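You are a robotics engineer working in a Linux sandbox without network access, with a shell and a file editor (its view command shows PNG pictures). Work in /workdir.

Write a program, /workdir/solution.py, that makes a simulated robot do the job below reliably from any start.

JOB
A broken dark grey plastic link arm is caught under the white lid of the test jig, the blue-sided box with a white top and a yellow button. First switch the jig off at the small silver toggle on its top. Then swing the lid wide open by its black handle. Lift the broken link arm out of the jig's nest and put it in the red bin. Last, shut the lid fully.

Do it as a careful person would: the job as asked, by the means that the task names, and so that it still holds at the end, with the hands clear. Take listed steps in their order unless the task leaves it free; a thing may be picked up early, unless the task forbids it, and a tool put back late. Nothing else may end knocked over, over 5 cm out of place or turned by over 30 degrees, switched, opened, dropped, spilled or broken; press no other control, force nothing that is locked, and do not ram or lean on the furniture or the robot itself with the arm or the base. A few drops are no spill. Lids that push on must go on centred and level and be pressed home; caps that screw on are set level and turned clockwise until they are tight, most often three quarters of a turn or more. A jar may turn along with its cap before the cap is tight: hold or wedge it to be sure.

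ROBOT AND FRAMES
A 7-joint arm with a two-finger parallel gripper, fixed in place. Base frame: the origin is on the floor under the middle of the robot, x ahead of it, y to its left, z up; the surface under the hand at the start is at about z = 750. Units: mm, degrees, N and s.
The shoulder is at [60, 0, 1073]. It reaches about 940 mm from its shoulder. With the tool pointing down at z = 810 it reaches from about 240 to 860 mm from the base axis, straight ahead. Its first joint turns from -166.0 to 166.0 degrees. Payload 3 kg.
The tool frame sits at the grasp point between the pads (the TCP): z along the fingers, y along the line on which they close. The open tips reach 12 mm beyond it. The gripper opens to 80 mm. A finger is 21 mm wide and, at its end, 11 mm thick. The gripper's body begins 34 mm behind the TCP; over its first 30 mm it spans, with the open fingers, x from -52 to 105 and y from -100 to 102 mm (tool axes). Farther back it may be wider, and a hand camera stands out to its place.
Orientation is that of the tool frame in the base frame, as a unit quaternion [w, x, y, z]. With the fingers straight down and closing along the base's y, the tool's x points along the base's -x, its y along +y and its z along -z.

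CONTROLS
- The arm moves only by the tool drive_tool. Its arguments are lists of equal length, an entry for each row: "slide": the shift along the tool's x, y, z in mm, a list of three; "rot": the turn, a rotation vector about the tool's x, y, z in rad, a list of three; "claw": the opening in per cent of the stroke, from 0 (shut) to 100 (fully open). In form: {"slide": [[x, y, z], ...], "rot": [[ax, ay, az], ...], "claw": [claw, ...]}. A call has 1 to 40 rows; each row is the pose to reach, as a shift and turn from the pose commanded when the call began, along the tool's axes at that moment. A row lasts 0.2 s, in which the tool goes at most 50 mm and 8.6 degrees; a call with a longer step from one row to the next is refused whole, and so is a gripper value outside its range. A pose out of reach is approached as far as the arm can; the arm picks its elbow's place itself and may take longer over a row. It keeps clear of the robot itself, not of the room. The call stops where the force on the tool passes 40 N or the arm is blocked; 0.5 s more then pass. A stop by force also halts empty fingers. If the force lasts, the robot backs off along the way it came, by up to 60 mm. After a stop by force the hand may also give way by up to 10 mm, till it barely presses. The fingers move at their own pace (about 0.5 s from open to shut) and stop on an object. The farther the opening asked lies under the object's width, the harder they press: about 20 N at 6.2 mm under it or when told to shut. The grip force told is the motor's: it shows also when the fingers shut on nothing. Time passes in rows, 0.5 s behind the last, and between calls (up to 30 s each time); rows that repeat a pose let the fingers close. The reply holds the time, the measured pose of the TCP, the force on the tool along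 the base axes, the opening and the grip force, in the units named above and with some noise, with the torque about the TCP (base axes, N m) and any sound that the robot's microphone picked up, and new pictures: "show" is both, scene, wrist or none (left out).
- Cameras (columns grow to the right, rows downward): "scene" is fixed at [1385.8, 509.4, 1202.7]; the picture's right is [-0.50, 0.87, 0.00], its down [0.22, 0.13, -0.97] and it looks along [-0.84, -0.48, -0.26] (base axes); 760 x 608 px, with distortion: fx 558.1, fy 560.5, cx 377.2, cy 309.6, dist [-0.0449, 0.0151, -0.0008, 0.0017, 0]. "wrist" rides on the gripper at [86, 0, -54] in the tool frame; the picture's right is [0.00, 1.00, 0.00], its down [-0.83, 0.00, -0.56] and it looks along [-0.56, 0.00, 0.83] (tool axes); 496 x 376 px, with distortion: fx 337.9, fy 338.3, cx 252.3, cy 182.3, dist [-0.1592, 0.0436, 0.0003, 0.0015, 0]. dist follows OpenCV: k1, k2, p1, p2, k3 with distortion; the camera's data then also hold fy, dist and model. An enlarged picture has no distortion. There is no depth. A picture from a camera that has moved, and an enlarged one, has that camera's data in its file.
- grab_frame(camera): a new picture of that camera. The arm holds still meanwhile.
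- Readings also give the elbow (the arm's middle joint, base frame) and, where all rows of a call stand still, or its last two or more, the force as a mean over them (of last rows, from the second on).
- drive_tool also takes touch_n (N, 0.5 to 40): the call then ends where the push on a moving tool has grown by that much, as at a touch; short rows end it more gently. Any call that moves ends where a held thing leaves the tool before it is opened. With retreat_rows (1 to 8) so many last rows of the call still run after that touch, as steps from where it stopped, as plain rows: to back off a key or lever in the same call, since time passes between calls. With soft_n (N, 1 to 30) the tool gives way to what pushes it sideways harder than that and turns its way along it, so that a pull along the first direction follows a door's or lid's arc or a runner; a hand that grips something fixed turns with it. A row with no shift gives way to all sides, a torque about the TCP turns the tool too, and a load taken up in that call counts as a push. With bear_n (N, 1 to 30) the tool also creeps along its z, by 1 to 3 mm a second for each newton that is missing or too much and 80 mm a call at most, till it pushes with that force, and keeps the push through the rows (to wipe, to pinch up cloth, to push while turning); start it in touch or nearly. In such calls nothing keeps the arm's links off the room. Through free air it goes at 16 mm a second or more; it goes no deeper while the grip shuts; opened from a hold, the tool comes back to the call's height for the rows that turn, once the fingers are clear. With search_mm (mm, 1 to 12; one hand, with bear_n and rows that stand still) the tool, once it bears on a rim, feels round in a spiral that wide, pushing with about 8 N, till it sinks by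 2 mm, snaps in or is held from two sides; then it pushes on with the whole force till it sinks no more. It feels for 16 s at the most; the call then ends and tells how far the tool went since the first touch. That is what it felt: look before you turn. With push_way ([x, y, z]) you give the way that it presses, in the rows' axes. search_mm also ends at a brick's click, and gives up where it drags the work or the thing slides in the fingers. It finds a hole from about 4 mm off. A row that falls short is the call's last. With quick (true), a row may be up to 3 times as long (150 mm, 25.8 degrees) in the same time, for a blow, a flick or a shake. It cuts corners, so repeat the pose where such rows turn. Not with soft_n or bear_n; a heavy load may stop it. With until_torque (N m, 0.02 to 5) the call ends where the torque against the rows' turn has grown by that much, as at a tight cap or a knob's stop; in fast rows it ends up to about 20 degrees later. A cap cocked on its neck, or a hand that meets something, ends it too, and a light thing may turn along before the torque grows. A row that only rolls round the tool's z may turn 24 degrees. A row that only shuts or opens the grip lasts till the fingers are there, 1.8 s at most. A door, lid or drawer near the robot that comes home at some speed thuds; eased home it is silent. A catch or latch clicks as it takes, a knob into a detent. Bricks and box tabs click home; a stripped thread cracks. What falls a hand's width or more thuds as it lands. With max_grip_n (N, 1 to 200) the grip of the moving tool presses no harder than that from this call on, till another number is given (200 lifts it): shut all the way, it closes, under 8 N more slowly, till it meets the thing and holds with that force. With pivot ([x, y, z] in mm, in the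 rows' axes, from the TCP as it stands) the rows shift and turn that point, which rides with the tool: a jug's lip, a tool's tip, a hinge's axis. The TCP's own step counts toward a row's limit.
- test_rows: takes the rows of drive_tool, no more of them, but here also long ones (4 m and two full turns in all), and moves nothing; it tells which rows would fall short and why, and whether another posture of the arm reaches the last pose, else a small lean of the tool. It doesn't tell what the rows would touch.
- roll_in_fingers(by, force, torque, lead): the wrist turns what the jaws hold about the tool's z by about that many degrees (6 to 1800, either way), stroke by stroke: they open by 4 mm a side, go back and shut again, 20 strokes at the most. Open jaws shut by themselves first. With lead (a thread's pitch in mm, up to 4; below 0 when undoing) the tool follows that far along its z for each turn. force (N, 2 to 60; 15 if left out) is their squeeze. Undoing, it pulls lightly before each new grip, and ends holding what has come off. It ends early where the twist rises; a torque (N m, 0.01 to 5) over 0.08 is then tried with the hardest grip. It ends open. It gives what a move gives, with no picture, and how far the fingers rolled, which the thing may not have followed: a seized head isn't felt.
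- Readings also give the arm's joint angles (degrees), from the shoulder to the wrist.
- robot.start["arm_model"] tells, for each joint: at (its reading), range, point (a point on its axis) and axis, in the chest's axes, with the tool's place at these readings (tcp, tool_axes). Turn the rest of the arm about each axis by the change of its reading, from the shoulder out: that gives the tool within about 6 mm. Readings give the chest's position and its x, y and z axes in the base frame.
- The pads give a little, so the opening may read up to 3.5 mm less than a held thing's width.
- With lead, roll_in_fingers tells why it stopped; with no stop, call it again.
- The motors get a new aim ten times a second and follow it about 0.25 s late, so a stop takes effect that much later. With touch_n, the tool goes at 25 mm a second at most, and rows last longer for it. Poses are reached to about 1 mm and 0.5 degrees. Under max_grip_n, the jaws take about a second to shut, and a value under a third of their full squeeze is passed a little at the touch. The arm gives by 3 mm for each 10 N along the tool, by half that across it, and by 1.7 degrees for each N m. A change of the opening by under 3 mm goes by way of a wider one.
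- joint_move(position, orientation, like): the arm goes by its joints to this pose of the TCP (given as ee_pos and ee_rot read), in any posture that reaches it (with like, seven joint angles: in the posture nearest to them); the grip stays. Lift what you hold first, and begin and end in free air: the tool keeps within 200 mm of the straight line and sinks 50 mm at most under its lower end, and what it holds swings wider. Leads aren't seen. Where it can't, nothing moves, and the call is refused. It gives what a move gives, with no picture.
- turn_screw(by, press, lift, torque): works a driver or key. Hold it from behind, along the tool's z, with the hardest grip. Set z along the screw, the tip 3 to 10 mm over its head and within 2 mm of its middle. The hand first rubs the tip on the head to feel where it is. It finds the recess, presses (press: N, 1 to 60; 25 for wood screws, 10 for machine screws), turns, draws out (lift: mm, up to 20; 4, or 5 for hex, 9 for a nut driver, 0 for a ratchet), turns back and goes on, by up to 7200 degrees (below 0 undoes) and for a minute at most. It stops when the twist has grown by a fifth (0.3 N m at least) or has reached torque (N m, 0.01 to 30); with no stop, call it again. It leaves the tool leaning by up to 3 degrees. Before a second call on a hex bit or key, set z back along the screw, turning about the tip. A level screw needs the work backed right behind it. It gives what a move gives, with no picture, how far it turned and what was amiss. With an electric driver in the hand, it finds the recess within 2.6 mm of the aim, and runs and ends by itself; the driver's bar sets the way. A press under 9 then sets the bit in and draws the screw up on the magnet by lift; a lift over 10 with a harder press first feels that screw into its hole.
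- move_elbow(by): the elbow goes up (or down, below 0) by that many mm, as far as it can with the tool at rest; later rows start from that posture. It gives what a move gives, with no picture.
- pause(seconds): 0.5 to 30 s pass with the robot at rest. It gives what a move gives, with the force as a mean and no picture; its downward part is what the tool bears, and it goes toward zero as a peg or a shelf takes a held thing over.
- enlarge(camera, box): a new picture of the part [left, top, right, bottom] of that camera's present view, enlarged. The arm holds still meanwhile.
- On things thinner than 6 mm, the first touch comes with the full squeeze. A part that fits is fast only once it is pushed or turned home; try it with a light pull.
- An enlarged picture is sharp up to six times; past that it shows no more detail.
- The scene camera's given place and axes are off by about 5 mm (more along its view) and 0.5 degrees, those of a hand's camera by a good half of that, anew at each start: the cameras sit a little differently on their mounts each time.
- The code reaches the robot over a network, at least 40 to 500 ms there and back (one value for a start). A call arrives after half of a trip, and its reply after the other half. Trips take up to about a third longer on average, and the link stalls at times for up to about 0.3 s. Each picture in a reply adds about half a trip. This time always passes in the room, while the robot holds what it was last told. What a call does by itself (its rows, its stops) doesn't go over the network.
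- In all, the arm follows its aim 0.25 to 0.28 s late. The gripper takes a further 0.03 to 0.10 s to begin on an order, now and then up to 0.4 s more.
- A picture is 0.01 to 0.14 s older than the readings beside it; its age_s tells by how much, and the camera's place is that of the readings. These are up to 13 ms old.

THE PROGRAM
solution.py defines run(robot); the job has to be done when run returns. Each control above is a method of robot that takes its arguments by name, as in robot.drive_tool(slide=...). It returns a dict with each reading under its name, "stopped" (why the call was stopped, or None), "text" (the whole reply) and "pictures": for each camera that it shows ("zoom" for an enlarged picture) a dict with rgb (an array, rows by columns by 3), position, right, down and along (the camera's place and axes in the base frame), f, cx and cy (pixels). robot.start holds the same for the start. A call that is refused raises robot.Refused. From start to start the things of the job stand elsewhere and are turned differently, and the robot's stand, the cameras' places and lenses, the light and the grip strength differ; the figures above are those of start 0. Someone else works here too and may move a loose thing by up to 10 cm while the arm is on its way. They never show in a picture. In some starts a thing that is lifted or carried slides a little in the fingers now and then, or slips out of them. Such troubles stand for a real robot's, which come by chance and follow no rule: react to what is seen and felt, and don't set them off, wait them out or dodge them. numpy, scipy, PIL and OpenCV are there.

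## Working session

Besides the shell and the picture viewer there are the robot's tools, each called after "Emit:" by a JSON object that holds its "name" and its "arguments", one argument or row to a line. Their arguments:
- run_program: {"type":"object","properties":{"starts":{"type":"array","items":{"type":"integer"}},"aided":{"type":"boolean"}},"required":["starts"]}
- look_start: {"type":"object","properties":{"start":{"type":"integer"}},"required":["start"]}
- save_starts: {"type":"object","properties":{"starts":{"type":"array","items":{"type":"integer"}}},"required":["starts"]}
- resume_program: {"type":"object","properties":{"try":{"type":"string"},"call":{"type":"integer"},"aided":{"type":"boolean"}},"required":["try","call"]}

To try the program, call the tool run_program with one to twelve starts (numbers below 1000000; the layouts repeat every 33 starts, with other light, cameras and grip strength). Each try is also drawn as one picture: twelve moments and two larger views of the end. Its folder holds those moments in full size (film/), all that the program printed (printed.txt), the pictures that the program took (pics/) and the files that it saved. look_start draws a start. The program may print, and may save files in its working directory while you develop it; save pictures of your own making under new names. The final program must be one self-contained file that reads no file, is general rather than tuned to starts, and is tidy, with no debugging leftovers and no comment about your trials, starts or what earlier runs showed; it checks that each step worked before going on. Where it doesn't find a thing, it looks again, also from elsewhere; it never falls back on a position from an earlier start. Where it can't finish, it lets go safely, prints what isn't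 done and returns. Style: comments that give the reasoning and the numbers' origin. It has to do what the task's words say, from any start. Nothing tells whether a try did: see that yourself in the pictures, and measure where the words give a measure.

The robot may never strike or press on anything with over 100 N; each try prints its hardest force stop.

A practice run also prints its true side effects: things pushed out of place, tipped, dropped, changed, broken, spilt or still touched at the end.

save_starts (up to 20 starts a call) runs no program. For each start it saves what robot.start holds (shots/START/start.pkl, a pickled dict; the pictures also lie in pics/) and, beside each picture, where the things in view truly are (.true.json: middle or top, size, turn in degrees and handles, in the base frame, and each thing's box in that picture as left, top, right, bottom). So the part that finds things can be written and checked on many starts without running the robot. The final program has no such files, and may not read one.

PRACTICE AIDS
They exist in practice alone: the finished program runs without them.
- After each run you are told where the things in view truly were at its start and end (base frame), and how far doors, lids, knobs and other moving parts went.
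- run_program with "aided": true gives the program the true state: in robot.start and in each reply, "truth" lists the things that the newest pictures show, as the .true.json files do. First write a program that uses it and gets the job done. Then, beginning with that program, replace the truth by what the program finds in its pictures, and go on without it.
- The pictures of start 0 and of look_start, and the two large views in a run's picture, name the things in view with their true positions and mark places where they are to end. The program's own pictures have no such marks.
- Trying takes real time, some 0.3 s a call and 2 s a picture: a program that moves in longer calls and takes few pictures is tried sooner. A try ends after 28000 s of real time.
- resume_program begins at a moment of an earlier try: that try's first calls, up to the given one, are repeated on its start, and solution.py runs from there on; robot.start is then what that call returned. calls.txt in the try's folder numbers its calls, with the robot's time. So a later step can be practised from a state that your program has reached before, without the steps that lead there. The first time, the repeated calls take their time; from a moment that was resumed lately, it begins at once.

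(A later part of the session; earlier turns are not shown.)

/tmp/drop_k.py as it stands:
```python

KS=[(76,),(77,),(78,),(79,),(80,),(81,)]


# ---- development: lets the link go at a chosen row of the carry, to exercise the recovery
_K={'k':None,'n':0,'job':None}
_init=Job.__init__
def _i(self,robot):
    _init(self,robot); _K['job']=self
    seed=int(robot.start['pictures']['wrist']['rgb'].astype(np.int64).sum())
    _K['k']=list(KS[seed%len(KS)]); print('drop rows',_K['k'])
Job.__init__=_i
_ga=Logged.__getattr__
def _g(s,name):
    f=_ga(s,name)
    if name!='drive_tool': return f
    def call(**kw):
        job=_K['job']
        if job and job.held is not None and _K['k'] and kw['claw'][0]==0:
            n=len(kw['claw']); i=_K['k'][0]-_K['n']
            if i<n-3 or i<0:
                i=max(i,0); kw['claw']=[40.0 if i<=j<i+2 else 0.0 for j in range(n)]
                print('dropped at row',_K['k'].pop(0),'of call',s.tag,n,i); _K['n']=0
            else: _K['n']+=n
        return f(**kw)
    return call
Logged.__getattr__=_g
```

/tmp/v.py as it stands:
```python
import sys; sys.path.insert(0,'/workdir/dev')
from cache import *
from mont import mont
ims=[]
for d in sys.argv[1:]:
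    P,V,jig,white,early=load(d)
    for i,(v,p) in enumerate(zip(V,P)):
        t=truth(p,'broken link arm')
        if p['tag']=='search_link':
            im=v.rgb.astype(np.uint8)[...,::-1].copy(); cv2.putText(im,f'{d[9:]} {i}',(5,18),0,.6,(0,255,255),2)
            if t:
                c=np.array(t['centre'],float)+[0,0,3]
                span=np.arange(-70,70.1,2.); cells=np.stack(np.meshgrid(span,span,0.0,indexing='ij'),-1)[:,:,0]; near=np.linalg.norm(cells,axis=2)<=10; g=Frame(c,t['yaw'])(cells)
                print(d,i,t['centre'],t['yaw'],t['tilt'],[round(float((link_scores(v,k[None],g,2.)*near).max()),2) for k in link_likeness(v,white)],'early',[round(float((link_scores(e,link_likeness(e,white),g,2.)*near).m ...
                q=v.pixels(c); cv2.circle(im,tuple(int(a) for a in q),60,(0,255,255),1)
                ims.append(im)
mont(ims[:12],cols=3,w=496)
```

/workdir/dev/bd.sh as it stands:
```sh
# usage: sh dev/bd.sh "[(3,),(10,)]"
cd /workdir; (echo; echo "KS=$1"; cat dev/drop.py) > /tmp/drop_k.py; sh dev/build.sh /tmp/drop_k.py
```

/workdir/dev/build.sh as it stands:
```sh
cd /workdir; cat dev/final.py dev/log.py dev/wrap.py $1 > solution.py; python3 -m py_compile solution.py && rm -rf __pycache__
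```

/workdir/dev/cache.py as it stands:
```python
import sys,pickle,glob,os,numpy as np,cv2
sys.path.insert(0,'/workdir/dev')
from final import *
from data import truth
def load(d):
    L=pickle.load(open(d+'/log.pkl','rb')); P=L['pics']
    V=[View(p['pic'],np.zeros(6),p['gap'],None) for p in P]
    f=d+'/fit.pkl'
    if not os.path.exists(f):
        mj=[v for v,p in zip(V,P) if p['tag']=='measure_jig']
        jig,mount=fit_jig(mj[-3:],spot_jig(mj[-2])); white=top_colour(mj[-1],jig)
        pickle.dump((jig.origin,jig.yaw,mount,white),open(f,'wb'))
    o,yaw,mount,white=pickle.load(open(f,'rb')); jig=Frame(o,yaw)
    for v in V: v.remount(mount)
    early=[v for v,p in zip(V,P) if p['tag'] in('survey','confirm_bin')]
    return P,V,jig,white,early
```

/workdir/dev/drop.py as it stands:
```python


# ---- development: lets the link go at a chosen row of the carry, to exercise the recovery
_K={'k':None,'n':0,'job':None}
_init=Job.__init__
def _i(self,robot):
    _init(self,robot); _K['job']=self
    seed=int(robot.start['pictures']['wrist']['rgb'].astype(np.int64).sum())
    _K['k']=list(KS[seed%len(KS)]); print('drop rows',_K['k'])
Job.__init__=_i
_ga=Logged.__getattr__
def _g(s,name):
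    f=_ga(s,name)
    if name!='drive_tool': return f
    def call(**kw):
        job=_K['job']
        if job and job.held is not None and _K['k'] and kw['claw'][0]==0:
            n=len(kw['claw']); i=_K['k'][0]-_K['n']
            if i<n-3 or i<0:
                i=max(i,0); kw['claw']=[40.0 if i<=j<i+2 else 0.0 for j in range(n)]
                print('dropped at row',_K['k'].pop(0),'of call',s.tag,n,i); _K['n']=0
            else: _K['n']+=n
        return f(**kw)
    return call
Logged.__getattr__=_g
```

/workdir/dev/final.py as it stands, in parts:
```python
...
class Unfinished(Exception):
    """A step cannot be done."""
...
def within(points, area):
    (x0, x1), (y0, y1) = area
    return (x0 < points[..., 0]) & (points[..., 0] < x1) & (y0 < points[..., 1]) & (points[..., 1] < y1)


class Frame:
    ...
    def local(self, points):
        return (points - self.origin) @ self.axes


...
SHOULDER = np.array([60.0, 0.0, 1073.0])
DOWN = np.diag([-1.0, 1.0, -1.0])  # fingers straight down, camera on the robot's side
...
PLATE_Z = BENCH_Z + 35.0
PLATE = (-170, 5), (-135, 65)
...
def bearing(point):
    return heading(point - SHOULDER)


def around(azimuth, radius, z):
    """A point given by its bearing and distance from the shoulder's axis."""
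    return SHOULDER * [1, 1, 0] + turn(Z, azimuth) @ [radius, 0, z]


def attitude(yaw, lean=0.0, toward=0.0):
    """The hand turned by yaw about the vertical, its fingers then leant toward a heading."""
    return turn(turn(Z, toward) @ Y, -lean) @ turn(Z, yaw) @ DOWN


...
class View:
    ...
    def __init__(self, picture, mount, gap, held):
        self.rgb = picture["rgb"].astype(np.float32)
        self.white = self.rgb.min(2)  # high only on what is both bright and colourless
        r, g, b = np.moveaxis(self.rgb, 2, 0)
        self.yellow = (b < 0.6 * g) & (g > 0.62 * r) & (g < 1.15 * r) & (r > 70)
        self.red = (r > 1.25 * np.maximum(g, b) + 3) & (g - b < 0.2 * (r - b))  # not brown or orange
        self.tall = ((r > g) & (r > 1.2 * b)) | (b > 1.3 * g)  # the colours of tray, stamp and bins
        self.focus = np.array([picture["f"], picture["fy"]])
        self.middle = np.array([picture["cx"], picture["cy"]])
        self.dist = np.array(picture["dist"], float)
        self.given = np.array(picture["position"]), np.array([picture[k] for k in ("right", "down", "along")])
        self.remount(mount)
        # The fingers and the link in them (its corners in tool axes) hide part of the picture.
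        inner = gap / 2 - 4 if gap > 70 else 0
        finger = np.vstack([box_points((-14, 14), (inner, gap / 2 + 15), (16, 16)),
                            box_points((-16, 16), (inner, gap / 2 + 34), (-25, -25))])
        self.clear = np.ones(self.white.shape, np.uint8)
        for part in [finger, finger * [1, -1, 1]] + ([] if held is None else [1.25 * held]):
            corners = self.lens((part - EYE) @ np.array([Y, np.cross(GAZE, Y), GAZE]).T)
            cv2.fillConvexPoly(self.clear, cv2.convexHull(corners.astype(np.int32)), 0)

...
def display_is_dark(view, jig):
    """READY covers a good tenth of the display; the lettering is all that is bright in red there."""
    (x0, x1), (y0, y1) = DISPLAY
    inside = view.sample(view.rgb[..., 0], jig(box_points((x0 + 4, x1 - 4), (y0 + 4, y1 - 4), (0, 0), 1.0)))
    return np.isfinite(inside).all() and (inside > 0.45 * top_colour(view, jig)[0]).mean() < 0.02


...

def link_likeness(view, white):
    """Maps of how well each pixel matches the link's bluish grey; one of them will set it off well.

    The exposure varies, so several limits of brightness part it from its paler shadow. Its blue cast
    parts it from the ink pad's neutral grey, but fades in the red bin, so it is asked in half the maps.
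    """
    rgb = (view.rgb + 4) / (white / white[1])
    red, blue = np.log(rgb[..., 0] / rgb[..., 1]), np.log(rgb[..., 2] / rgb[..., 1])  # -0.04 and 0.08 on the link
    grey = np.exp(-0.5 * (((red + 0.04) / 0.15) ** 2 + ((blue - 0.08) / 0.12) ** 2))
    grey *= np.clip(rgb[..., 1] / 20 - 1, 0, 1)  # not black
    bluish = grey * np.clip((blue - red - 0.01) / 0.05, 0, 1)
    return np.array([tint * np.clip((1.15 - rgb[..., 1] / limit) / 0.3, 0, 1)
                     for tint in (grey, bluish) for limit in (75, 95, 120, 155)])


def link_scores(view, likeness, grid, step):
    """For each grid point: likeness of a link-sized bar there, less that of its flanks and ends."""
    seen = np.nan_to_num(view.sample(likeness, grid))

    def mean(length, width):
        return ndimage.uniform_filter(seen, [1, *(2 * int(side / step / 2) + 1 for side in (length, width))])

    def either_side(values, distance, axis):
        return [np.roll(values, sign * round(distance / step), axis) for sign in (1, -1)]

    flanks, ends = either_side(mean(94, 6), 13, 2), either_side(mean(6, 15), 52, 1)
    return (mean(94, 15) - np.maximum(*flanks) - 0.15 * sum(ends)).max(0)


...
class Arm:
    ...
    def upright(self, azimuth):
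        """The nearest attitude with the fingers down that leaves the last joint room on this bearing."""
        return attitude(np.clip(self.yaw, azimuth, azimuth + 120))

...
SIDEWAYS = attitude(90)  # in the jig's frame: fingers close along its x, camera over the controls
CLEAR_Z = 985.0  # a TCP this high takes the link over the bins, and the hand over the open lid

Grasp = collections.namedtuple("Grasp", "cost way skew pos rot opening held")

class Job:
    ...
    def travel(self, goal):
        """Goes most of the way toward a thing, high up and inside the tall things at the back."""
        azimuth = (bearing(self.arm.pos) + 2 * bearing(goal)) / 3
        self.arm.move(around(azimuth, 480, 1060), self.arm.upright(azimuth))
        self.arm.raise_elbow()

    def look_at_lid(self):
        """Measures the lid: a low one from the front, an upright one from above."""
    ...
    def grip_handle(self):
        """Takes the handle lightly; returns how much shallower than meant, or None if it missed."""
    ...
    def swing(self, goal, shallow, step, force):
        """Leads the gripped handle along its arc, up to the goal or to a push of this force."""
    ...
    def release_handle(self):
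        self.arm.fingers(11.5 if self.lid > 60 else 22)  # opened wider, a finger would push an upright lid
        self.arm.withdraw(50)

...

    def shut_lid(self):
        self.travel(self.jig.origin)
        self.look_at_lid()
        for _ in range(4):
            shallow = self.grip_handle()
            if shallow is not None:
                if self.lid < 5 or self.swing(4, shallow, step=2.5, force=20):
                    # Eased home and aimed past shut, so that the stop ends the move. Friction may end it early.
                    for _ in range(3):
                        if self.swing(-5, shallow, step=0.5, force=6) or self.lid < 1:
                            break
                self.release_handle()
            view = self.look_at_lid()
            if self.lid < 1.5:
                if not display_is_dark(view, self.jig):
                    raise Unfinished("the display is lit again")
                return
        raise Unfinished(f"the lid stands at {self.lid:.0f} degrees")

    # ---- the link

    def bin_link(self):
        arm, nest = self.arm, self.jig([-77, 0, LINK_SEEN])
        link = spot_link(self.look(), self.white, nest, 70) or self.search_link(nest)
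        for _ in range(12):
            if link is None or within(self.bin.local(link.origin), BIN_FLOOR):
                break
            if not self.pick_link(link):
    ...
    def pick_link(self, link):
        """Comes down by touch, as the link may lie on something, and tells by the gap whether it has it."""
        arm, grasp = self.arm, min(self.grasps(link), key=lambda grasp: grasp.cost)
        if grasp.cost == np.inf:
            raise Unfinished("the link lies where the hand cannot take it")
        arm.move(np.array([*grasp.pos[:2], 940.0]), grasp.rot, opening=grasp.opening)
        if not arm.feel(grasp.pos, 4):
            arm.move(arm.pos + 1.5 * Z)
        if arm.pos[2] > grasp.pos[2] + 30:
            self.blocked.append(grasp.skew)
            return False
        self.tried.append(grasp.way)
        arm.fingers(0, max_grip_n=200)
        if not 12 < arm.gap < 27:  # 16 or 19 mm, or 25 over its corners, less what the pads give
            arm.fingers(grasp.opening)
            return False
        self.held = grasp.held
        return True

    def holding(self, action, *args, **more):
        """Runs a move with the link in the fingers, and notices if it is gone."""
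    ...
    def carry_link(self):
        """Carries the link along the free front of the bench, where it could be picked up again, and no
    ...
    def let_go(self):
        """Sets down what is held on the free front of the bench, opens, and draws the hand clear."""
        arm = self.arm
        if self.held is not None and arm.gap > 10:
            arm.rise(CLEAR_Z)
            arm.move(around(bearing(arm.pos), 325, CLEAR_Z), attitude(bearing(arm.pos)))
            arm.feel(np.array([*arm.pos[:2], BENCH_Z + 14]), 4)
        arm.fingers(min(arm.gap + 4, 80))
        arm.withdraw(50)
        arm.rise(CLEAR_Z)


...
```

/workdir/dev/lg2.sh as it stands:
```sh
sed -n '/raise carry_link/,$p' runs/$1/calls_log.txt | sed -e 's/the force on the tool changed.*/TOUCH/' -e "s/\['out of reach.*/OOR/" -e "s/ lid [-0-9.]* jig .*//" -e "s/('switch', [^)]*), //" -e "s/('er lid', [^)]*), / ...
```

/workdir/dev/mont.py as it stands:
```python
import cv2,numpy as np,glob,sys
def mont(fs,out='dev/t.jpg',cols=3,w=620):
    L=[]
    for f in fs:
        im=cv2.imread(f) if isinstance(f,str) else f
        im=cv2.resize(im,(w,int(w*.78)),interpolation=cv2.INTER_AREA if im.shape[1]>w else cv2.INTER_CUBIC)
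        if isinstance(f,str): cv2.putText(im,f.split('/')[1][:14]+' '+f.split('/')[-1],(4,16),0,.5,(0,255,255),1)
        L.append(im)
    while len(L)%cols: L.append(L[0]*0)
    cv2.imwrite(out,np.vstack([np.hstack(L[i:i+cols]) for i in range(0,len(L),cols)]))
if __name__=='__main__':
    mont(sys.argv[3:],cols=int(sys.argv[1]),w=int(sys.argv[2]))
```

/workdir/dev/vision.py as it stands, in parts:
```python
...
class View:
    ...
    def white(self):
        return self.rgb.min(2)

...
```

View /workdir/dev/t.jpg

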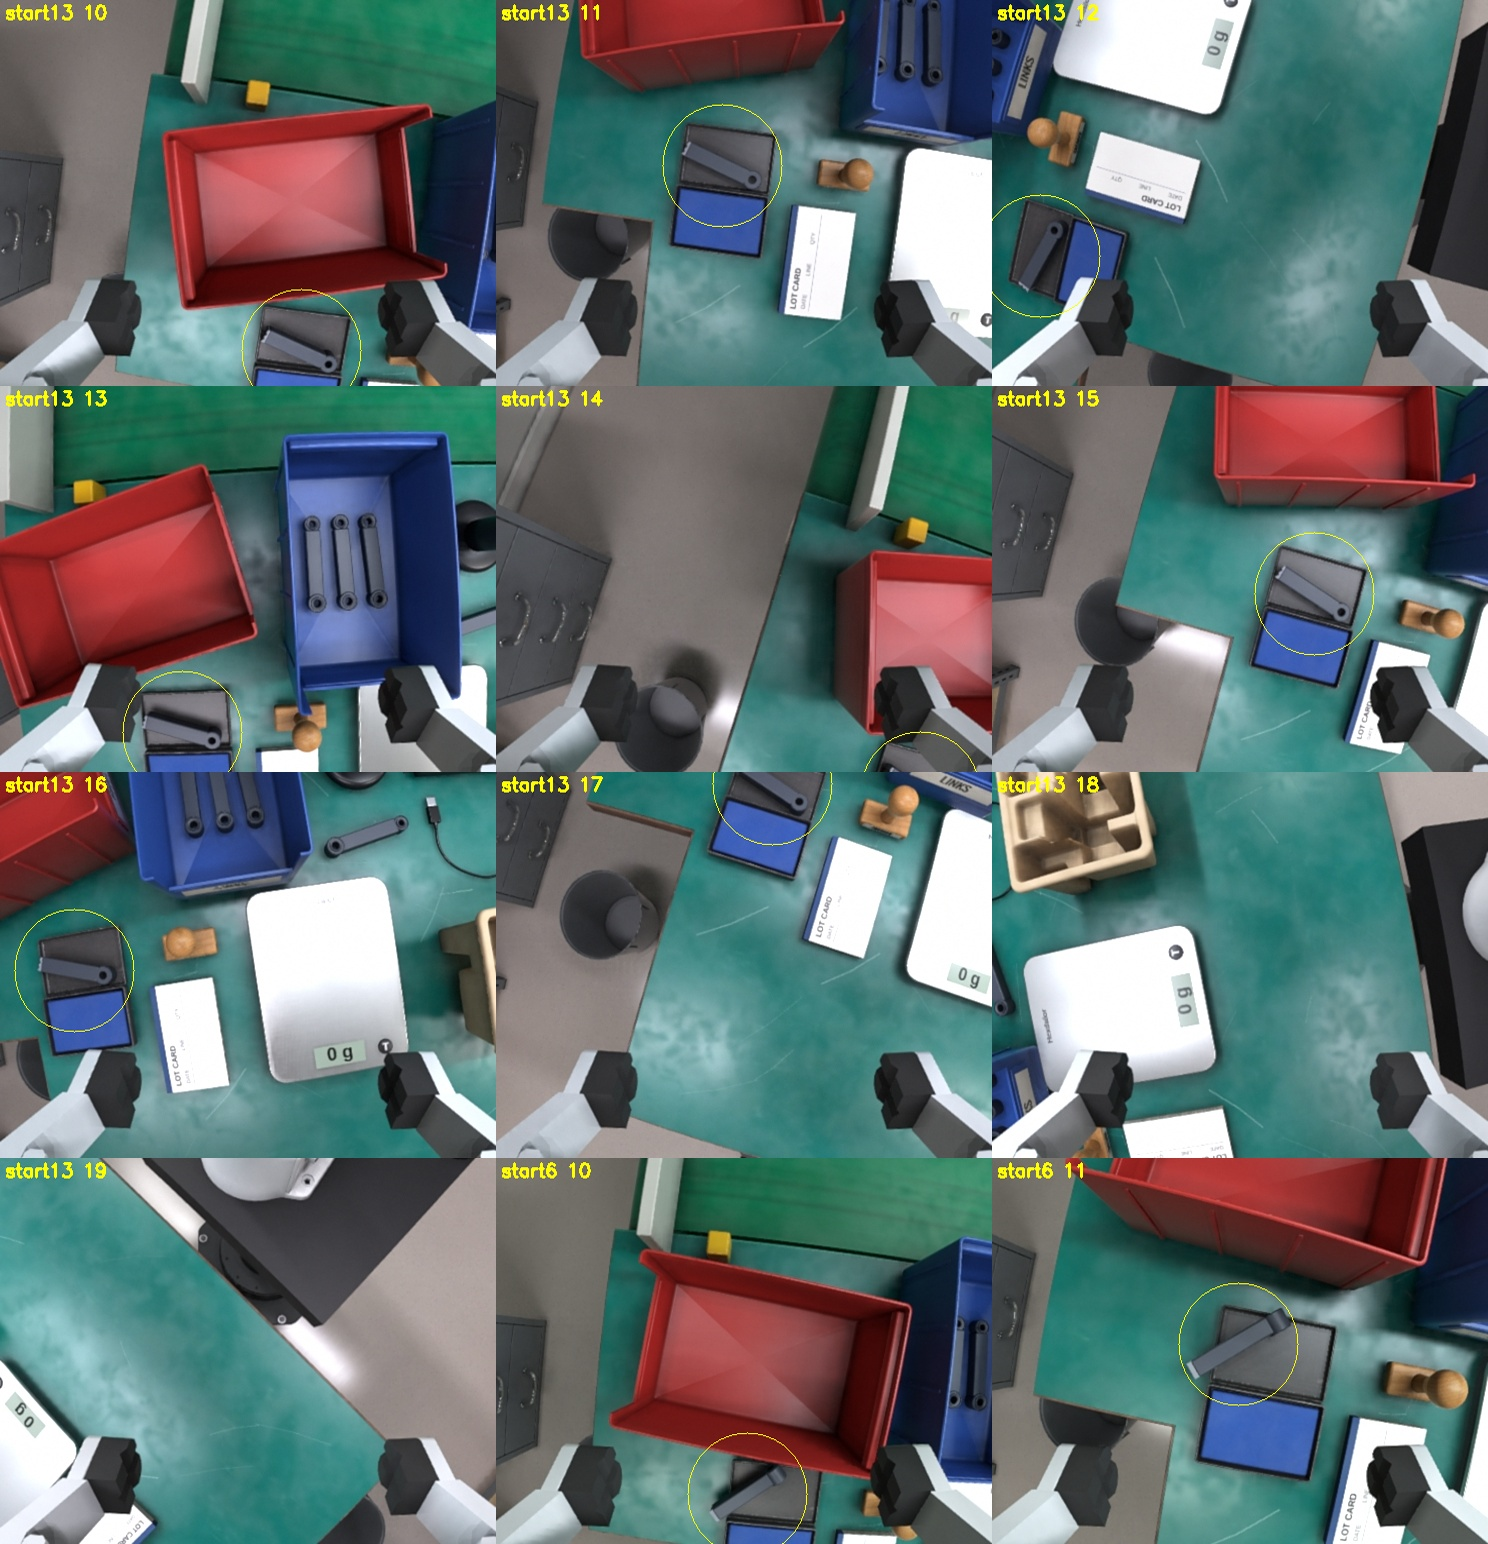

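```bash
cd /workdir && for d in runs/01[1-8]_*; do grep -h "# shut_lid -> " $d/calls_log.txt | sed -e 's/.*lid \([-0-9.]*\) jig.*/\1/' | tr '\n' ' '; done; echo; for d in runs/01[1-8]_*; do grep -h "# swing -> False" $d/calls_log.txt | sed -e 's/.*lid \([-0-9.]*\) jig.*/\1/' | tr '\n' ','; echo -n ' '; done; echo; grep -h "swing.*touch_n': 6" runs/01[5-8]_*/calls_log.txt | sed -e 's/.* F \(\[[^]]*\]\) gap \([0-9.]* [0-9.]*\).*/\1 \2/' | tr '\n' ';'
python3 - <<'E'
s=open('dev/final.py').read()
i=s.index('def link_likeness'); j=s.index('def link_scores')
s=s[:i]+'''def link_likeness(view, white):
    """Maps of how well each pixel matches the link's bluish grey; one of them will set it off well.

    Exposure and colour vary, so there are several limits of brightness, to part it from its paler
    shadow, and of blue cast, to part it from the ink pad's neutral grey. In the red bin the cast fades.
    """
    rgb = (view.rgb + 4) / (white / white[1])
    red, blue = np.log(rgb[..., 0] / rgb[..., 1]), np.log(rgb[..., 2] / rgb[..., 1])  # -0.04 and 0.08 on the link
    grey = np.exp(-0.5 * (((red + 0.04) / 0.15) ** 2 + ((blue - 0.08) / 0.12) ** 2))
    grey *= np.clip(rgb[..., 1] / 20 - 1, 0, 1)  # not black
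    return np.array([grey * np.clip((blue - red - cast) / 0.05, 0, 1) * np.clip((1.15 - rgb[..., 1] / limit) / 0.3, 0, 1)
                     for cast in (-0.1, 0.01, 0.08) for limit in (75, 95, 120, 155)])


'''+s[j:]
open('dev/final.py','w').write(s)
E
echo; python3 /tmp/v.py runs/018_start13 | cut -c1-170
```

```text
-0.2 0.2 -0.2 -0.5 0.0 0.0 0.0 -0.2 0.0 0.0 0.0 0.0 0.0 0.0 0.0 0.0 -0.2 0.2 0.2 -0.2 0.0 0.0 0.0 0.5 0.0 0.0 -0.2 -0.2 -0.2 0.0 -0.2 0.0 0.0 0.0 0.0 0.2 0.5 0.0 0.0 -0.2 0.0 -0.2 
0.8, -0.5, -0.1, -0.3, 2.7,1.6,1.6, -0.4,  -0.3, -1.4, -0.5, -0.9,  0.9, -1.2,   -0.8,  -0.5,    1.4,-0.5, -0.8, 1.3,1.3,1.3, -0.5, 1.2,1.0, 1.8,1.8,1.8,  0.4, -0.3, -0.3, -0.3, -0.7, -0.6, 0.5, 0.1, 0.5, -0.4, -0.6, -0.6, 0.2, -0.1, 0.1, 0.2, -0.9,  -0.6, -0.2, 0.4, -0.5, -1.0, 
[4.7, -2.4, -1.1] 7.6 27.5;[2.8, -2.7, 0.2] 7.6 26.8;[5.0, -2.8, -1.1] 7.6 27.5;[-0.3, 2.0, 0.2] 7.6 16.9;[0.7, 2.7, -0.4] 7.6 27.2;[1.8, 2.6, -0.1] 7.6 27.8;[1.6, -0.5, -0.5] 7.9 8.4;[0.1, -0.2, 0.3] 7.9 8.4;[0.0, 0.3, 0.6] 7.9 8.6;[0.5, 0.9, 1.6] 7.5 21.5;[-0.3, -1.0, 0.6] 8.0 21.1;[-2.9, -0.7, 1.4] 8.0 27.3;[-0.2, -0.6, 0.8] 7.8 18.4;[-3.2, -1.6, 3.1] 7.7 28.3;[-2.0, 1.0, 1.6] 7.5 29.3;[1.1, 0.5, 0.9] 7.6 27.4;[2.7, 2.4, 0.6] 7.7 22.2;[1.0, 1.9, 0.3] 7.6 15.4;[1.9, 3.0, -0.2] 7.8 18.6;[0.2, 0.1, 1.5] 7.5 26.9;[-0.2, -0.5, 0.9] 7.4 16.8;[-0.5, 0.3, 1.1] 7.5 23.6;[0.3, 0.0, 1.2] 7.8 28.0;[-0.2, 1.2, -0.1] 7.6 17.2;[0.3, -0.3, 0.8] 7.5 24.9;[-4.1, 2.4, 2.8] 7.8 28.3;[-1.9, -1.9, 2.7] 7.6 28.8;[0.7, -0.6, 0.4] 7.6 28.5;[0.8, 1.0, 1.7] 7.3 15.9;[-0.1, 2.9, 2.4] 7.5 30.7;[-1.2, 0.0, 0.5] 8.0 28.0;
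runs/018_start13 10 [642.0, 323.0, 762.0] 72.0 180 [0.29, -0.0, -0.0, -0.0, 0.28, 0.21, -0.0, 0.1, 0.17, 0.19, 0.15, 0.39] early [0.0, 0.02, 0.0, 0.06]
runs/018_start13 11 [642.0, 323.0, 762.0] 72.0 180 [0.16, -0.0, -0.0, -0.0, 0.22, 0.07, -0.0, -0.0, 0.09, 0.23, 0.57, 0.59] early [0.0, 0.02, 0.0, 0.06]
runs/018_start13 12 [642.0, 323.0, 762.0] 72.0 180 [0.0, 0.0, 0.0, 0.0, 0.11, 0.35, 0.33, 0.32, 0.22, 0.5, 0.5, 0.49] early [0.0, 0.02, 0.0, 0.06]
runs/018_start13 13 [642.0, 323.0, 762.0] 72.0 180 [-0.0, -0.0, 0.03, 0.1, 0.1, 0.1, -0.0, 0.36, 0.13, 0.16, 0.25, 0.68] early [0.0, 0.02, 0.0, 0.06]
runs/018_start13 14 [642.0, 323.0, 762.0] 72.0 180 [0.0, 0.0, 0.0, 0.0, 0.0, 0.0, 0.0, 0.0, 0.0, 0.0, 0.0, 0.0] early [0.0, 0.02, 0.0, 0.06]
runs/018_start13 15 [642.0, 323.0, 762.0] 72.0 180 [0.04, 0.02, 0.02, -0.0, 0.06, 0.01, 0.01, -0.0, 0.11, 0.11, 0.04, 0.5] early [0.0, 0.02, 0.0, 0.06]
runs/018_start13 16 [642.0, 323.0, 762.0] 72.0 180 [-0.0, 0.1, 0.02, 0.01, 0.12, -0.0, -0.0, -0.0, 0.09, 0.26, 0.4, 0.36] early [0.0, 0.02, 0.0, 0.06]
runs/018_start13 17 [642.0, 323.0, 762.0] 72.0 180 [0.05, -0.0, 0.01, 0.02, 0.04, 0.0, 0.16, 0.17, 0.15, 0.09, 0.31, 0.32] early [0.0, 0.02, 0.0, 0.06]
runs/018_start13 18 [642.0, 323.0, 762.0] 72.0 180 [0.0, 0.0, 0.0, 0.0, 0.0, 0.0, 0.0, 0.0, 0.0, 0.0, 0.0, 0.0] early [0.0, 0.02, 0.0, 0.06]
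runs/018_start13 19 [642.0, 323.0, 762.0] 72.0 180 [0.0, 0.0, 0.0, 0.0, 0.0, 0.0, 0.0, 0.0, 0.0, 0.0, 0.0, 0.0] early [0.0, 0.02, 0.0, 0.06]
```

```bash
cd /workdir && sed -n '/def carry_link/,/def lay_link/p' dev/final_v1.py; sed -n '/def carry_link/,/def lay_link/p' runs/014_start23/solution.py; grep -h "carry_link" runs/014_start2[345]/calls_log.txt runs/016_start[138]/calls_log.txt | grep -v "#" | cut -c1-170
```

```text
    def carry_link(self):
        """Carries the link along the free front of the bench, where it could be picked up again, and
        no higher than it must to pass the 103 mm tray. Past the tray the hand turns for the bin."""
        arm, goal = self.arm, bearing(self.bin.origin)
        self.holding(arm.move, arm.pos + 60 * Z, speed=60.0)
        if within(self.jig.local(arm.pos), PLATE):
            self.holding(arm.move, self.jig([-285, 0, 135]), self.jig.axes @ DOWN)
        else:
            self.holding(arm.rise, 920.0)
        side = np.sign(goal - bearing(self.jig.origin))
        if side * (goal - bearing(arm.pos)) > 35:
            self.holding(arm.move, around(goal - 25 * side, 325, 920), DOWN)
        radius = max(350.0, np.linalg.norm((arm.pos - SHOULDER)[:2])) if abs(goal - bearing(arm.pos)) < 15 else 350.0
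        self.holding(arm.move, around(goal, radius, CLEAR_Z), attitude(goal + 150))

    def lay_link_in_bin(self):
    def carry_link(self):
        """Carries the link along the free front of the bench, where it could be picked up again, and no
        higher than it must to pass the tray (103 mm high). Past the tray the hand turns for the bin."""
        arm, goal = self.arm, bearing(self.bin.origin)
        self.holding(arm.move, arm.pos + 60 * Z, speed=60.0)
        if within(self.jig.local(arm.pos), PLATE):
            self.holding(arm.move, self.jig([-285, 0, 135]), self.jig.axes @ DOWN)
        else:
            self.holding(arm.rise, 920.0)
        remaining = goal - bearing(arm.pos)
        if abs(remaining) > 35:
            azimuth = goal - 25 * np.sign(remaining)
            self.holding(arm.move, around(azimuth, 340, 920), arm.upright(azimuth))
        radius = np.linalg.norm((arm.pos - SHOULDER)[:2]) if abs(remaining) < 15 else 0.0
        self.holding(arm.move, around(goal, max(radius, 400.0), CLEAR_Z), attitude(goal + 150))

    def lay_link_in_bin(self):
85.4 carry_link 7  [561.8, -468.8, 862.7] F [0.0, 0.2, 0.2] gap 18.2 23.1 j [-54, 34, 11, 108, 43, 22, -83]  
87.7 carry_link 8  [386.2, -475.0, 922.1] F [-1.3, -0.1, -0.2] gap 18.2 23.2 j [-43, 16, -13, 121, 5, 43, -59]  
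91.9 carry_link 18  [400.8, 6.7, 920.1] F [0.5, 0.1, 0.0] gap 0.0 18.1 j [-11, -21, 14, 166, 8, 35, -6]  ['heard: thud']
86.2 carry_link 7  [560.7, -520.1, 862.2] F [-0.8, -0.6, -0.5] gap 18.0 39.9 j [-88, 51, 44, 101, -17, 22, -46]  
88.5 carry_link 8  [386.3, -525.5, 919.4] F [-0.2, 0.1, 0.2] gap 18.0 39.7 j [-93, 28, 38, 111, -22, 49, -44]  
93.0 carry_link 19  [399.0, 11.9, 917.6] F [0.5, -0.9, 0.5] gap 0.0 31.1 j [-51, -35, 62, 163, 45, 45, -31]  ['heard: thud']
156.0 carry_link 7  [382.3, -257.1, 825.0] F [1.1, -0.5, -0.2] gap 15.5 39.8 j [-91, 13, 49, 155, 21, 14, -97]  
157.9 carry_link 6  [380.0, -257.3, 920.1] F [-0.1, -0.1, -0.7] gap 15.5 40.1 j [-95, -14, 55, 153, 44, 39, -110]  
160.6 carry_link 10  [396.7, 9.6, 919.4] F [-0.1, 0.1, -0.3] gap 15.5 40.2 j [-59, -46, 70, 162, 56, 55, -72]  
167.3 carry_link 30  [419.3, 181.7, 986.0] F [0.4, 0.5, 0.4] gap 15.4 40.2 j [-29, -31, 56, 150, 32, 53, -174]  
81.7 carry_link 7  [558.6, -470.2, 862.4] F [-0.2, 0.8, -0.8] gap 18.0 38.7 j [-60, 35, 17, 109, 37, 20, -81]  
83.8 carry_link 8  [382.2, -476.4, 920.6] F [-0.1, 0.4, -0.5] gap 18.0 38.7 j [-49, 16, -7, 121, 3, 43, -58]  
87.8 carry_link 17  [399.8, -6.3, 919.8] F [-0.6, -1.0, -0.3] gap 18.0 38.8 j [-19, -21, 21, 166, 13, 35, -11]  
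95.6 carry_link 36  [424.7, 161.6, 985.1] F [-0.6, 0.4, -0.2] gap 0.1 30.0 j [21, -19, 3, 152, 1, 46, -151]  ['heard: thud']
128.9 carry_link 7  [418.9, 100.9, 826.4] F [-1.1, -0.1, -0.6] gap 15.3 39.1 j [-80, -23, 109, 157, 20, 24, 99]  
130.7 carry_link 6  [418.2, 101.4, 920.4] F [-0.1, 1.0, 0.5] gap 0.1 26.1 j [-44, -29, 70, 156, 20, 42, 95]  
86.9 carry_link 7  [560.3, -468.7, 862.4] F [-0.2, -0.1, -0.3] gap 18.2 25.1 j [-69, 37, 26, 110, 25, 17, -73]  
89.1 carry_link 8  [383.7, -473.8, 921.3] F [-0.2, -0.2, -0.5] gap 18.2 25.4 j [-60, 16, 4, 122, -2, 43, -55]  
93.6 carry_link 19  [398.2, 38.1, 919.1] F [0.0, -0.2, 0.5] gap 18.2 24.7 j [-23, -23, 35, 165, 23, 36, -16]  
101.7 carry_link 37  [401.1, 208.5, 984.5] F [0.6, -0.1, 0.2] gap 18.2 25.6 j [16, -19, 16, 152, 7, 46, -155]  
87.3 carry_link 7  [563.1, -468.3, 862.3] F [-0.4, -0.6, -0.6] gap 18.1 35.6 j [-60, 35, 18, 109, 35, 19, -78]  
89.6 carry_link 8  [385.7, -477.0, 919.8] F [0.2, -0.1, -0.3] gap 18.1 36.2 j [-49, 17, -6, 121, 2, 43, -57]  
93.9 carry_link 18  [397.9, 26.2, 921.0] F [0.2, 0.4, 0.0] gap 18.1 35.8 j [-16, -22, 24, 166, 16, 36, -11]  
102.0 carry_link 37  [405.8, 196.1, 986.1] F [-0.5, 0.3, -0.9] gap 17.9 36.2 j [22, -19, 8, 153, 4, 46, -153]  
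96.7 carry_link 7  [561.1, -523.6, 864.4] F [0.0, -0.4, -0.3] gap 18.2 30.1 j [-47, 39, -1, 98, 48, 31, -87]  
99.2 carry_link 8  [384.2, -524.0, 915.5] F [-0.9, -0.3, 0.2] gap 18.2 30.1 j [-34, 25, -25, 112, 14, 46, -68]  
103.6 carry_link 17  [394.6, -54.2, 922.1] F [0.1, -0.4, -0.1] gap 18.2 30.2 j [-6, -21, -3, 166, -2, 35, -8]  
111.5 carry_link 35  [444.7, 109.1, 989.0] F [-0.3, 0.3, -0.2] gap 18.2 30.2 j [34, -20, -19, 152, -8, 47, -143]  
```

```bash
cd /workdir && cat > solution.py <<'E'
def run(robot):
    def fingers(**kw):
        r=robot.drive_tool(slide=[[0,0,0]]*2,rot=[[0,0,0]]*2,claw=[0,0],**kw); print(kw,r['clock'],r['finger_gap'],r['grip_force'],r['wrist_force'])
    print(robot.start['clock'],robot.start['finger_gap'])
    fingers(max_grip_n=3); fingers(max_grip_n=7); fingers(max_grip_n=200)
    robot.drive_tool(slide=[[20*k,0,-35*k] for k in (0.3,1,2,3,4,5)],rot=[[0,0,0]]*6,claw=[0]*6)
    r=robot.grab_frame(camera='scene')
    print([(t['name'],t['centre'],t.get('yaw')) for t in r['truth'] if any(k in t['name'] for k in('ink','card'))])
E
```

```text
(no output)
```

Emit:
{"name": "resume_program", "arguments": {
  "try": "018_start14",
  "call": 61,
  "aided": true
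}}

```text
start 14: the program ran to its end; ended at 173 s after 5 calls; force stops 0; side effects: none; picture: runs/019_start14/film.png
truly, at the start (base frame, mm): pad tester switch middle [594.0, -578.0, 799.0], turned to 22.0 degrees (shut -22.0, open 22.0); tester lid middle [610.0, -475.0, 814.0], turned to 11.8 degrees (shut 0.0, open 105.0); broken link arm middle [593.0, -470.0, 793.0], turned 0.0 degrees; reject bin middle [831.0, 408.0, 812.0], turned 1.0 degrees; empty pulp tray middle [565.0, -230.0, 801.0], turned -88.0 degrees
truly, at the end (base frame, mm): pad tester switch middle [582.0, -578.0, 799.0], turned to -22.0 degrees (shut -22.0, open 22.0); tester lid middle [685.0, -475.0, 860.0], turned to 102.7 degrees (shut 0.0, open 105.0); broken link arm middle [430.0, 124.0, 758.0], turned 141.0 degrees; reject bin middle [831.0, 408.0, 812.0], turned 1.0 degrees; lot card block middle [545.0, 198.0, 756.0], turned 0.0 degrees; rubber stamp middle [650.0, 180.0, 789.0], turned -90.0 degrees; check scale middle [585.0, 25.0, 759.0], turned -90.0 degrees; check scale tare button middle [499.0, -30.0, 769.0], slid to -0.0 (shut 0.0, open 2.0); ink pad middle [615.0, 320.0, 758.0], turned -90.0 degrees; link bin middle [818.0, 120.0, 812.0], turned -90.0 degrees; link arm middle [745.0, -50.0, 758.0], turned -78.0 degrees; link arm middle [828.0, 85.0, 762.0], turned 4.0 degrees; swivel collar middle [845.0, -53.0, 894.0], turned to -0.0 degrees (shut -90.0, open 90.0); stand post middle [850.0, -55.0, 849.0], turned 110.0 degrees; empty pulp tray middle [565.0, -230.0, 801.0], turned -88.0 degrees
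truly, parts that move: pad tester switch turns from -22 (shut) to 22 (open) degrees: 22 at the start, -22 to 22 on the way, -22 at the end; tester lid turns from 0 (shut) to 105 (open) degrees: 11.8 at the start, 11.6 to 102.7 on the way, 102.7 at the end; check scale tare button slides from 0 (shut) to 2 (open) mm: -0 at the start, -0 to -0 on the way, -0 at the end; swivel collar turns from -90 (shut) to 90 (open) degrees: -0 at the start, -0 to -0 on the way, -0 at the end; lead tester switch turns from -22 (shut) to 22 (open) degrees: -22 at the start, -22 to -22 on the way, -22 at the end; test button slides from 0 (shut) to 4 (open) mm: -0 at the start, -0 to -0 on the way, -0 at the end; speed dial turns from -120 (shut) to 120 (open) degrees: 0 at the start, 0 to 0 on the way, 0 at the end; stop button slides from 0 (shut) to 4 (open) mm: -0 at the start, -0 to -0 on the way, -0 at the end
163.7 50.6
{'max_grip_n': 3} 167.8 0.0 0.1 [-0.2, 0.0, 1.0]
{'max_grip_n': 7} 168.8 0.0 0.1 [0.1, 0.4, 0.7]
{'max_grip_n': 200} 169.9 0.0 0.0 [-0.3, 0.1, 0.4]
[('broken link arm', [430.0, 124.0, 758.0], 141.0), ('lot card block', [545.0, 198.0, 756.0], 0.0), ('ink pad', [615.0, 320.0, 758.0], -90.0), ('link bin', [818.0, 120.0, 812.0], -90.0), ('link arm', [745.0, -50.0, 758.0], -78.0), ('link arm', [828.0, 155.0, 762.0], 0.0)]
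```

```bash
cd /workdir && python3 - <<'E'
s=open('dev/final.py').read()
def rep(a,b):
    global s
    assert s.count(a)==1,a
    s=s.replace(a,b)
rep('''        arm.fingers(0, max_grip_n=200)
        if not 12''','''        arm.fingers(0, max_grip_n=4)  # slowly: a link that is turned into line would flick away what lies by it
        arm.fingers(0, max_grip_n=200)
        if not 12''')
rep('''        self.tall = ((r > g) & (r > 1.2 * b)) | (b > 1.3 * g)  # the colours of tray, stamp and bins
''','''        tall = ((r > g) & (r > 1.2 * b)) | (b > 1.3 * g)  # the colours of tray, stamp and bins
        self.tall = ndimage.binary_opening(tall, np.ones((13, 13)))  # less the lot card's blue stripe
''')
i=s.index('    def carry_link'); j=s.index('    def lay_link_in_bin')
s=s[:i]+'''    def carry_link(self):
        """Carries the link low along the free front of the bench, where it could be picked up again.
        Past the tray the hand turns for the bin, and only then rises to the bin's height."""
        arm, goal = self.arm, bearing(self.bin.origin)
        self.holding(arm.move, arm.pos + 60 * Z, speed=60.0)
        if within(self.jig.local(arm.pos), PLATE):
            self.holding(arm.move, self.jig([-285, 0, CARRY_Z - PLATE_Z]), self.jig.axes @ DOWN)
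        elif np.linalg.norm((arm.pos - SHOULDER)[:2]) < 450:
            self.holding(arm.rise, CARRY_Z)
        else:  # among the things at the back
            self.holding(arm.rise, CLEAR_Z)
        remaining = goal - bearing(arm.pos)
        if abs(remaining) > 35:
            azimuth = goal - 25 * np.sign(remaining)
            self.holding(arm.move, around(azimuth, 345, CARRY_Z), arm.upright(azimuth))
        if arm.pos[2] < CLEAR_Z - 10:
            self.holding(arm.move, around(goal, 355, CARRY_Z - 50), attitude(goal + 150))
            self.holding(arm.rise, CLEAR_Z)

'''+s[j:]
rep('''CLEAR_Z = 985.0  # a TCP this high takes the link over the bins, and the hand over the open lid
''','''CLEAR_Z = 985.0  # a TCP this high takes the link over the bins, and the hand over the open lid
CARRY_Z = 920.0  # and this high, over the tray, which stands 103 mm tall
''')
i=s.index('    def shut_lid'); j=s.index('    # ---- the link')
s=s[:i]+'''    def shut_lid(self):
        self.travel(self.jig.origin)
        self.look_at_lid()
        for force, tolerance in ((7, 0.4), (10, 0.4), (13, 0.9), (13, 1.4)):  # the angle is seen to about 0.3
            shallow = self.grip_handle()
            if shallow is not None:
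                if self.lid < 5 or self.swing(4, shallow, step=2.5, force=20):
                    # Eased home and aimed past shut, so that the stop ends the move; twice, as friction may too.
                    for _ in range(2):
                        self.swing(-5, shallow, step=0.5, force=force)
                self.release_handle()
            view = self.look_at_lid()
            if self.lid < tolerance:
                if not display_is_dark(view, self.jig):
                    raise Unfinished("the display is lit again")
                return
        raise Unfinished(f"the lid stands at {self.lid:.0f} degrees")

'''+s[j:]
open('dev/final.py','w').write(s)
E
sh dev/lg2.sh 018_start6 175 | grep -v "^  # " | sed -n '1,44p' | sed -e 's/ j \[[^]]*\]//'
```

```text
(no output)
```

```bash
cd /workdir && python3 - <<'E'
s=open('dev/final.py').read()
i=s.index('    def carry_link'); j=s.index('    def lay_link_in_bin')
s=s[:i]+'''    def carry_link(self):
        """Carries the link low along the free front of the bench, where it could be picked up again.
        Past the tray the hand sinks and turns for the bin, and only then rises over the bin's height."""
        arm, goal = self.arm, bearing(self.bin.origin)
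        self.holding(arm.move, arm.pos + 60 * Z, speed=60.0)
        if within(self.jig.local(arm.pos), PLATE):
            self.holding(arm.move, self.jig([-285, 0, CARRY_Z - PLATE_Z]), self.jig.axes @ DOWN)
        else:
            self.holding(arm.rise, CARRY_Z)
        azimuth = np.clip(bearing(arm.pos), goal - 25, goal + 25)
        self.holding(arm.move, around(azimuth, FRONT, CARRY_Z), arm.upright(azimuth))
        self.holding(arm.move, around(goal, FRONT, CARRY_Z - 50), attitude(goal + 150))
        self.holding(arm.rise, CLEAR_Z)

'''+s[j:]
s=s.replace('''CARRY_Z = 920.0  # and this high, over the tray, which stands 103 mm tall
''','''CARRY_Z = 920.0  # and this high, over the tray, which stands 103 mm tall
FRONT = 350.0  # from the shoulder's axis: the front of the bench is bare, and the elbow folds little more
''')
s=s.replace("around(bearing(arm.pos), 325, CLEAR_Z)","around(bearing(arm.pos), FRONT, CLEAR_Z)")
open('dev/final.py','w').write(s)
E
sed -i 's/raise carry_link/# raise /' dev/lg2.sh; sh dev/lg2.sh 018_start6 175 | grep -v "^  # " | sed -n '1,36p' | sed -e 's/ j \[[^]]*\]//'
```

```text
107.0 bin_link 2  [818.8, 373.4, 985.7] F [0.2, 1.2, 0.7] gap 19.7 0.0  
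108.2 search_link 2  [818.8, 373.4, 985.6] F [-0.4, 0.3, 1.2] gap 19.7 0.0  
110.5 search_link 8  [779.8, 369.0, 1059.5] F [-0.1, -1.1, 0.3] gap 80.0 0.1  
  picture 10 search_link wrist [('nk arm', [655.0, 353.0, 768.0], 131.0, 90)]
116.0 search_link 8  [613.0, 343.1, 979.0] F [-0.3, -0.4, -0.5] gap 80.0 0.0  
  picture 11 search_link wrist [('nk arm', [655.0, 353.0, 768.0], 131.0, 90)]
125.8 pick_link 40  [652.5, 350.4, 944.2] F [0.7, -0.3, 0.2] gap 51.1 0.0  
128.8 pick_link 11  [656.3, 352.4, 940.1] F [-0.6, -0.6, 0.6] gap 51.1 0.0  
136.1 pick_link 40 {'touch_n': 4} [656.2, 351.3, 811.0] F [0.2, -0.1, -0.3] gap 51.1 0.0 stopped in row 31: TOUCH
137.5 pick_link 2  [656.5, 351.6, 812.7] F [0.0, 0.5, -1.2] gap 51.1 0.1  
140.2 search_link 10  [657.7, 351.6, 986.6] F [0.0, 0.5, -0.1] gap 51.1 0.1  
147.9 search_link 35  [642.9, 389.4, 1059.3] F [-0.1, -0.3, -0.7] gap 80.0 0.1  
  picture 12 search_link wrist [('nk arm', [655.0, 353.0, 768.0], 131.0, 90)]
152.4 search_link 4  [642.6, 388.6, 978.6] F [-0.6, 0.2, 0.6] gap 80.0 0.1  
  picture 13 search_link wrist [('nk arm', [655.0, 353.0, 768.0], 131.0, 90)]
154.8 pick_link 3  [638.5, 371.2, 940.8] F [-0.3, -0.6, 0.8] gap 51.0 0.0  
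161.3 pick_link 40 {'touch_n': 4} [639.0, 371.6, 836.2] F [-0.2, 0.0, -0.2] gap 51.0 0.2 stopped in row 27: TOUCH
162.5 pick_link 2  [639.1, 371.4, 837.3] F [-0.3, -0.7, -0.1] gap 51.0 0.0  
165.0 search_link 9  [637.9, 371.6, 983.7] F [-0.2, -0.2, -0.6] gap 51.0 0.1  
166.7 search_link 4  [642.3, 387.9, 1057.1] F [-0.8, 0.5, -1.0] gap 79.8 0.1  
  picture 14 search_link wrist [('nk arm', [655.0, 353.0, 768.0], 131.0, 90)]
171.5 search_link 4  [643.1, 387.5, 976.7] F [-0.8, 0.1, 0.3] gap 79.8 0.1  
  picture 15 search_link wrist [('nk arm', [655.0, 353.0, 768.0], 131.0, 90)]
180.8 pick_link 35  [657.2, 350.7, 939.6] F [0.2, 0.6, -0.5] gap 51.0 0.1  
190.0 pick_link 40 {'touch_n': 4} [657.1, 351.0, 771.0] F [0.0, 0.7, 2.8] gap 51.0 0.6  
191.4 pick_link 5 {'touch_n': 4} [656.6, 351.0, 770.9] F [-0.9, -0.7, 0.7] gap 51.1 0.1 stopped in row 3: TOUCH
192.6 pick_link 2  [655.9, 350.5, 771.9] F [0.6, 0.1, -0.4] gap 51.1 0.0  
194.1 pick_link 2 {'max_grip_n': 200} [655.9, 350.4, 771.8] F [-0.3, 0.3, -0.4] gap 15.7 37.0  
196.2 carry_link 7  [656.3, 350.4, 831.5] F [0.6, 0.3, -0.9] gap 15.6 36.8  
198.2 carry_link 6  [656.0, 350.3, 919.8] F [-0.3, 0.2, -0.8] gap 15.6 36.1  
206.9 carry_link 40  [685.2, 296.5, 984.8] F [0.6, -0.6, 0.4] gap 15.6 37.0  
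208.0 carry_link 2  [685.3, 296.5, 984.9] F [-0.2, 0.2, -0.5] gap 15.6 36.8  
210.2 lay_link_in_bin 7  [810.0, 392.4, 984.3] F [0.0, -0.3, -0.2] gap 15.6 36.8  
  picture 16 measure_bin wrist [('nk arm', [814.0, 393.0, 982.0], -1.0, 74)]
212.0 lay_link_in_bin 4  [809.8, 388.7, 921.7] F [-0.2, 0.8, -0.1] gap 15.6 37.0  
216.9 lay_link_in_bin 20 {'touch_n': 4} [810.3, 390.0, 843.6] F [-1.0, -0.7, -0.5] gap 15.6 36.7  
```

```bash
cd /workdir && sh dev/bd.sh "[(3,),(7,),(8,),(9,),(10,),(45,),(66,),(75,)]"
```

```text
(no output)
```

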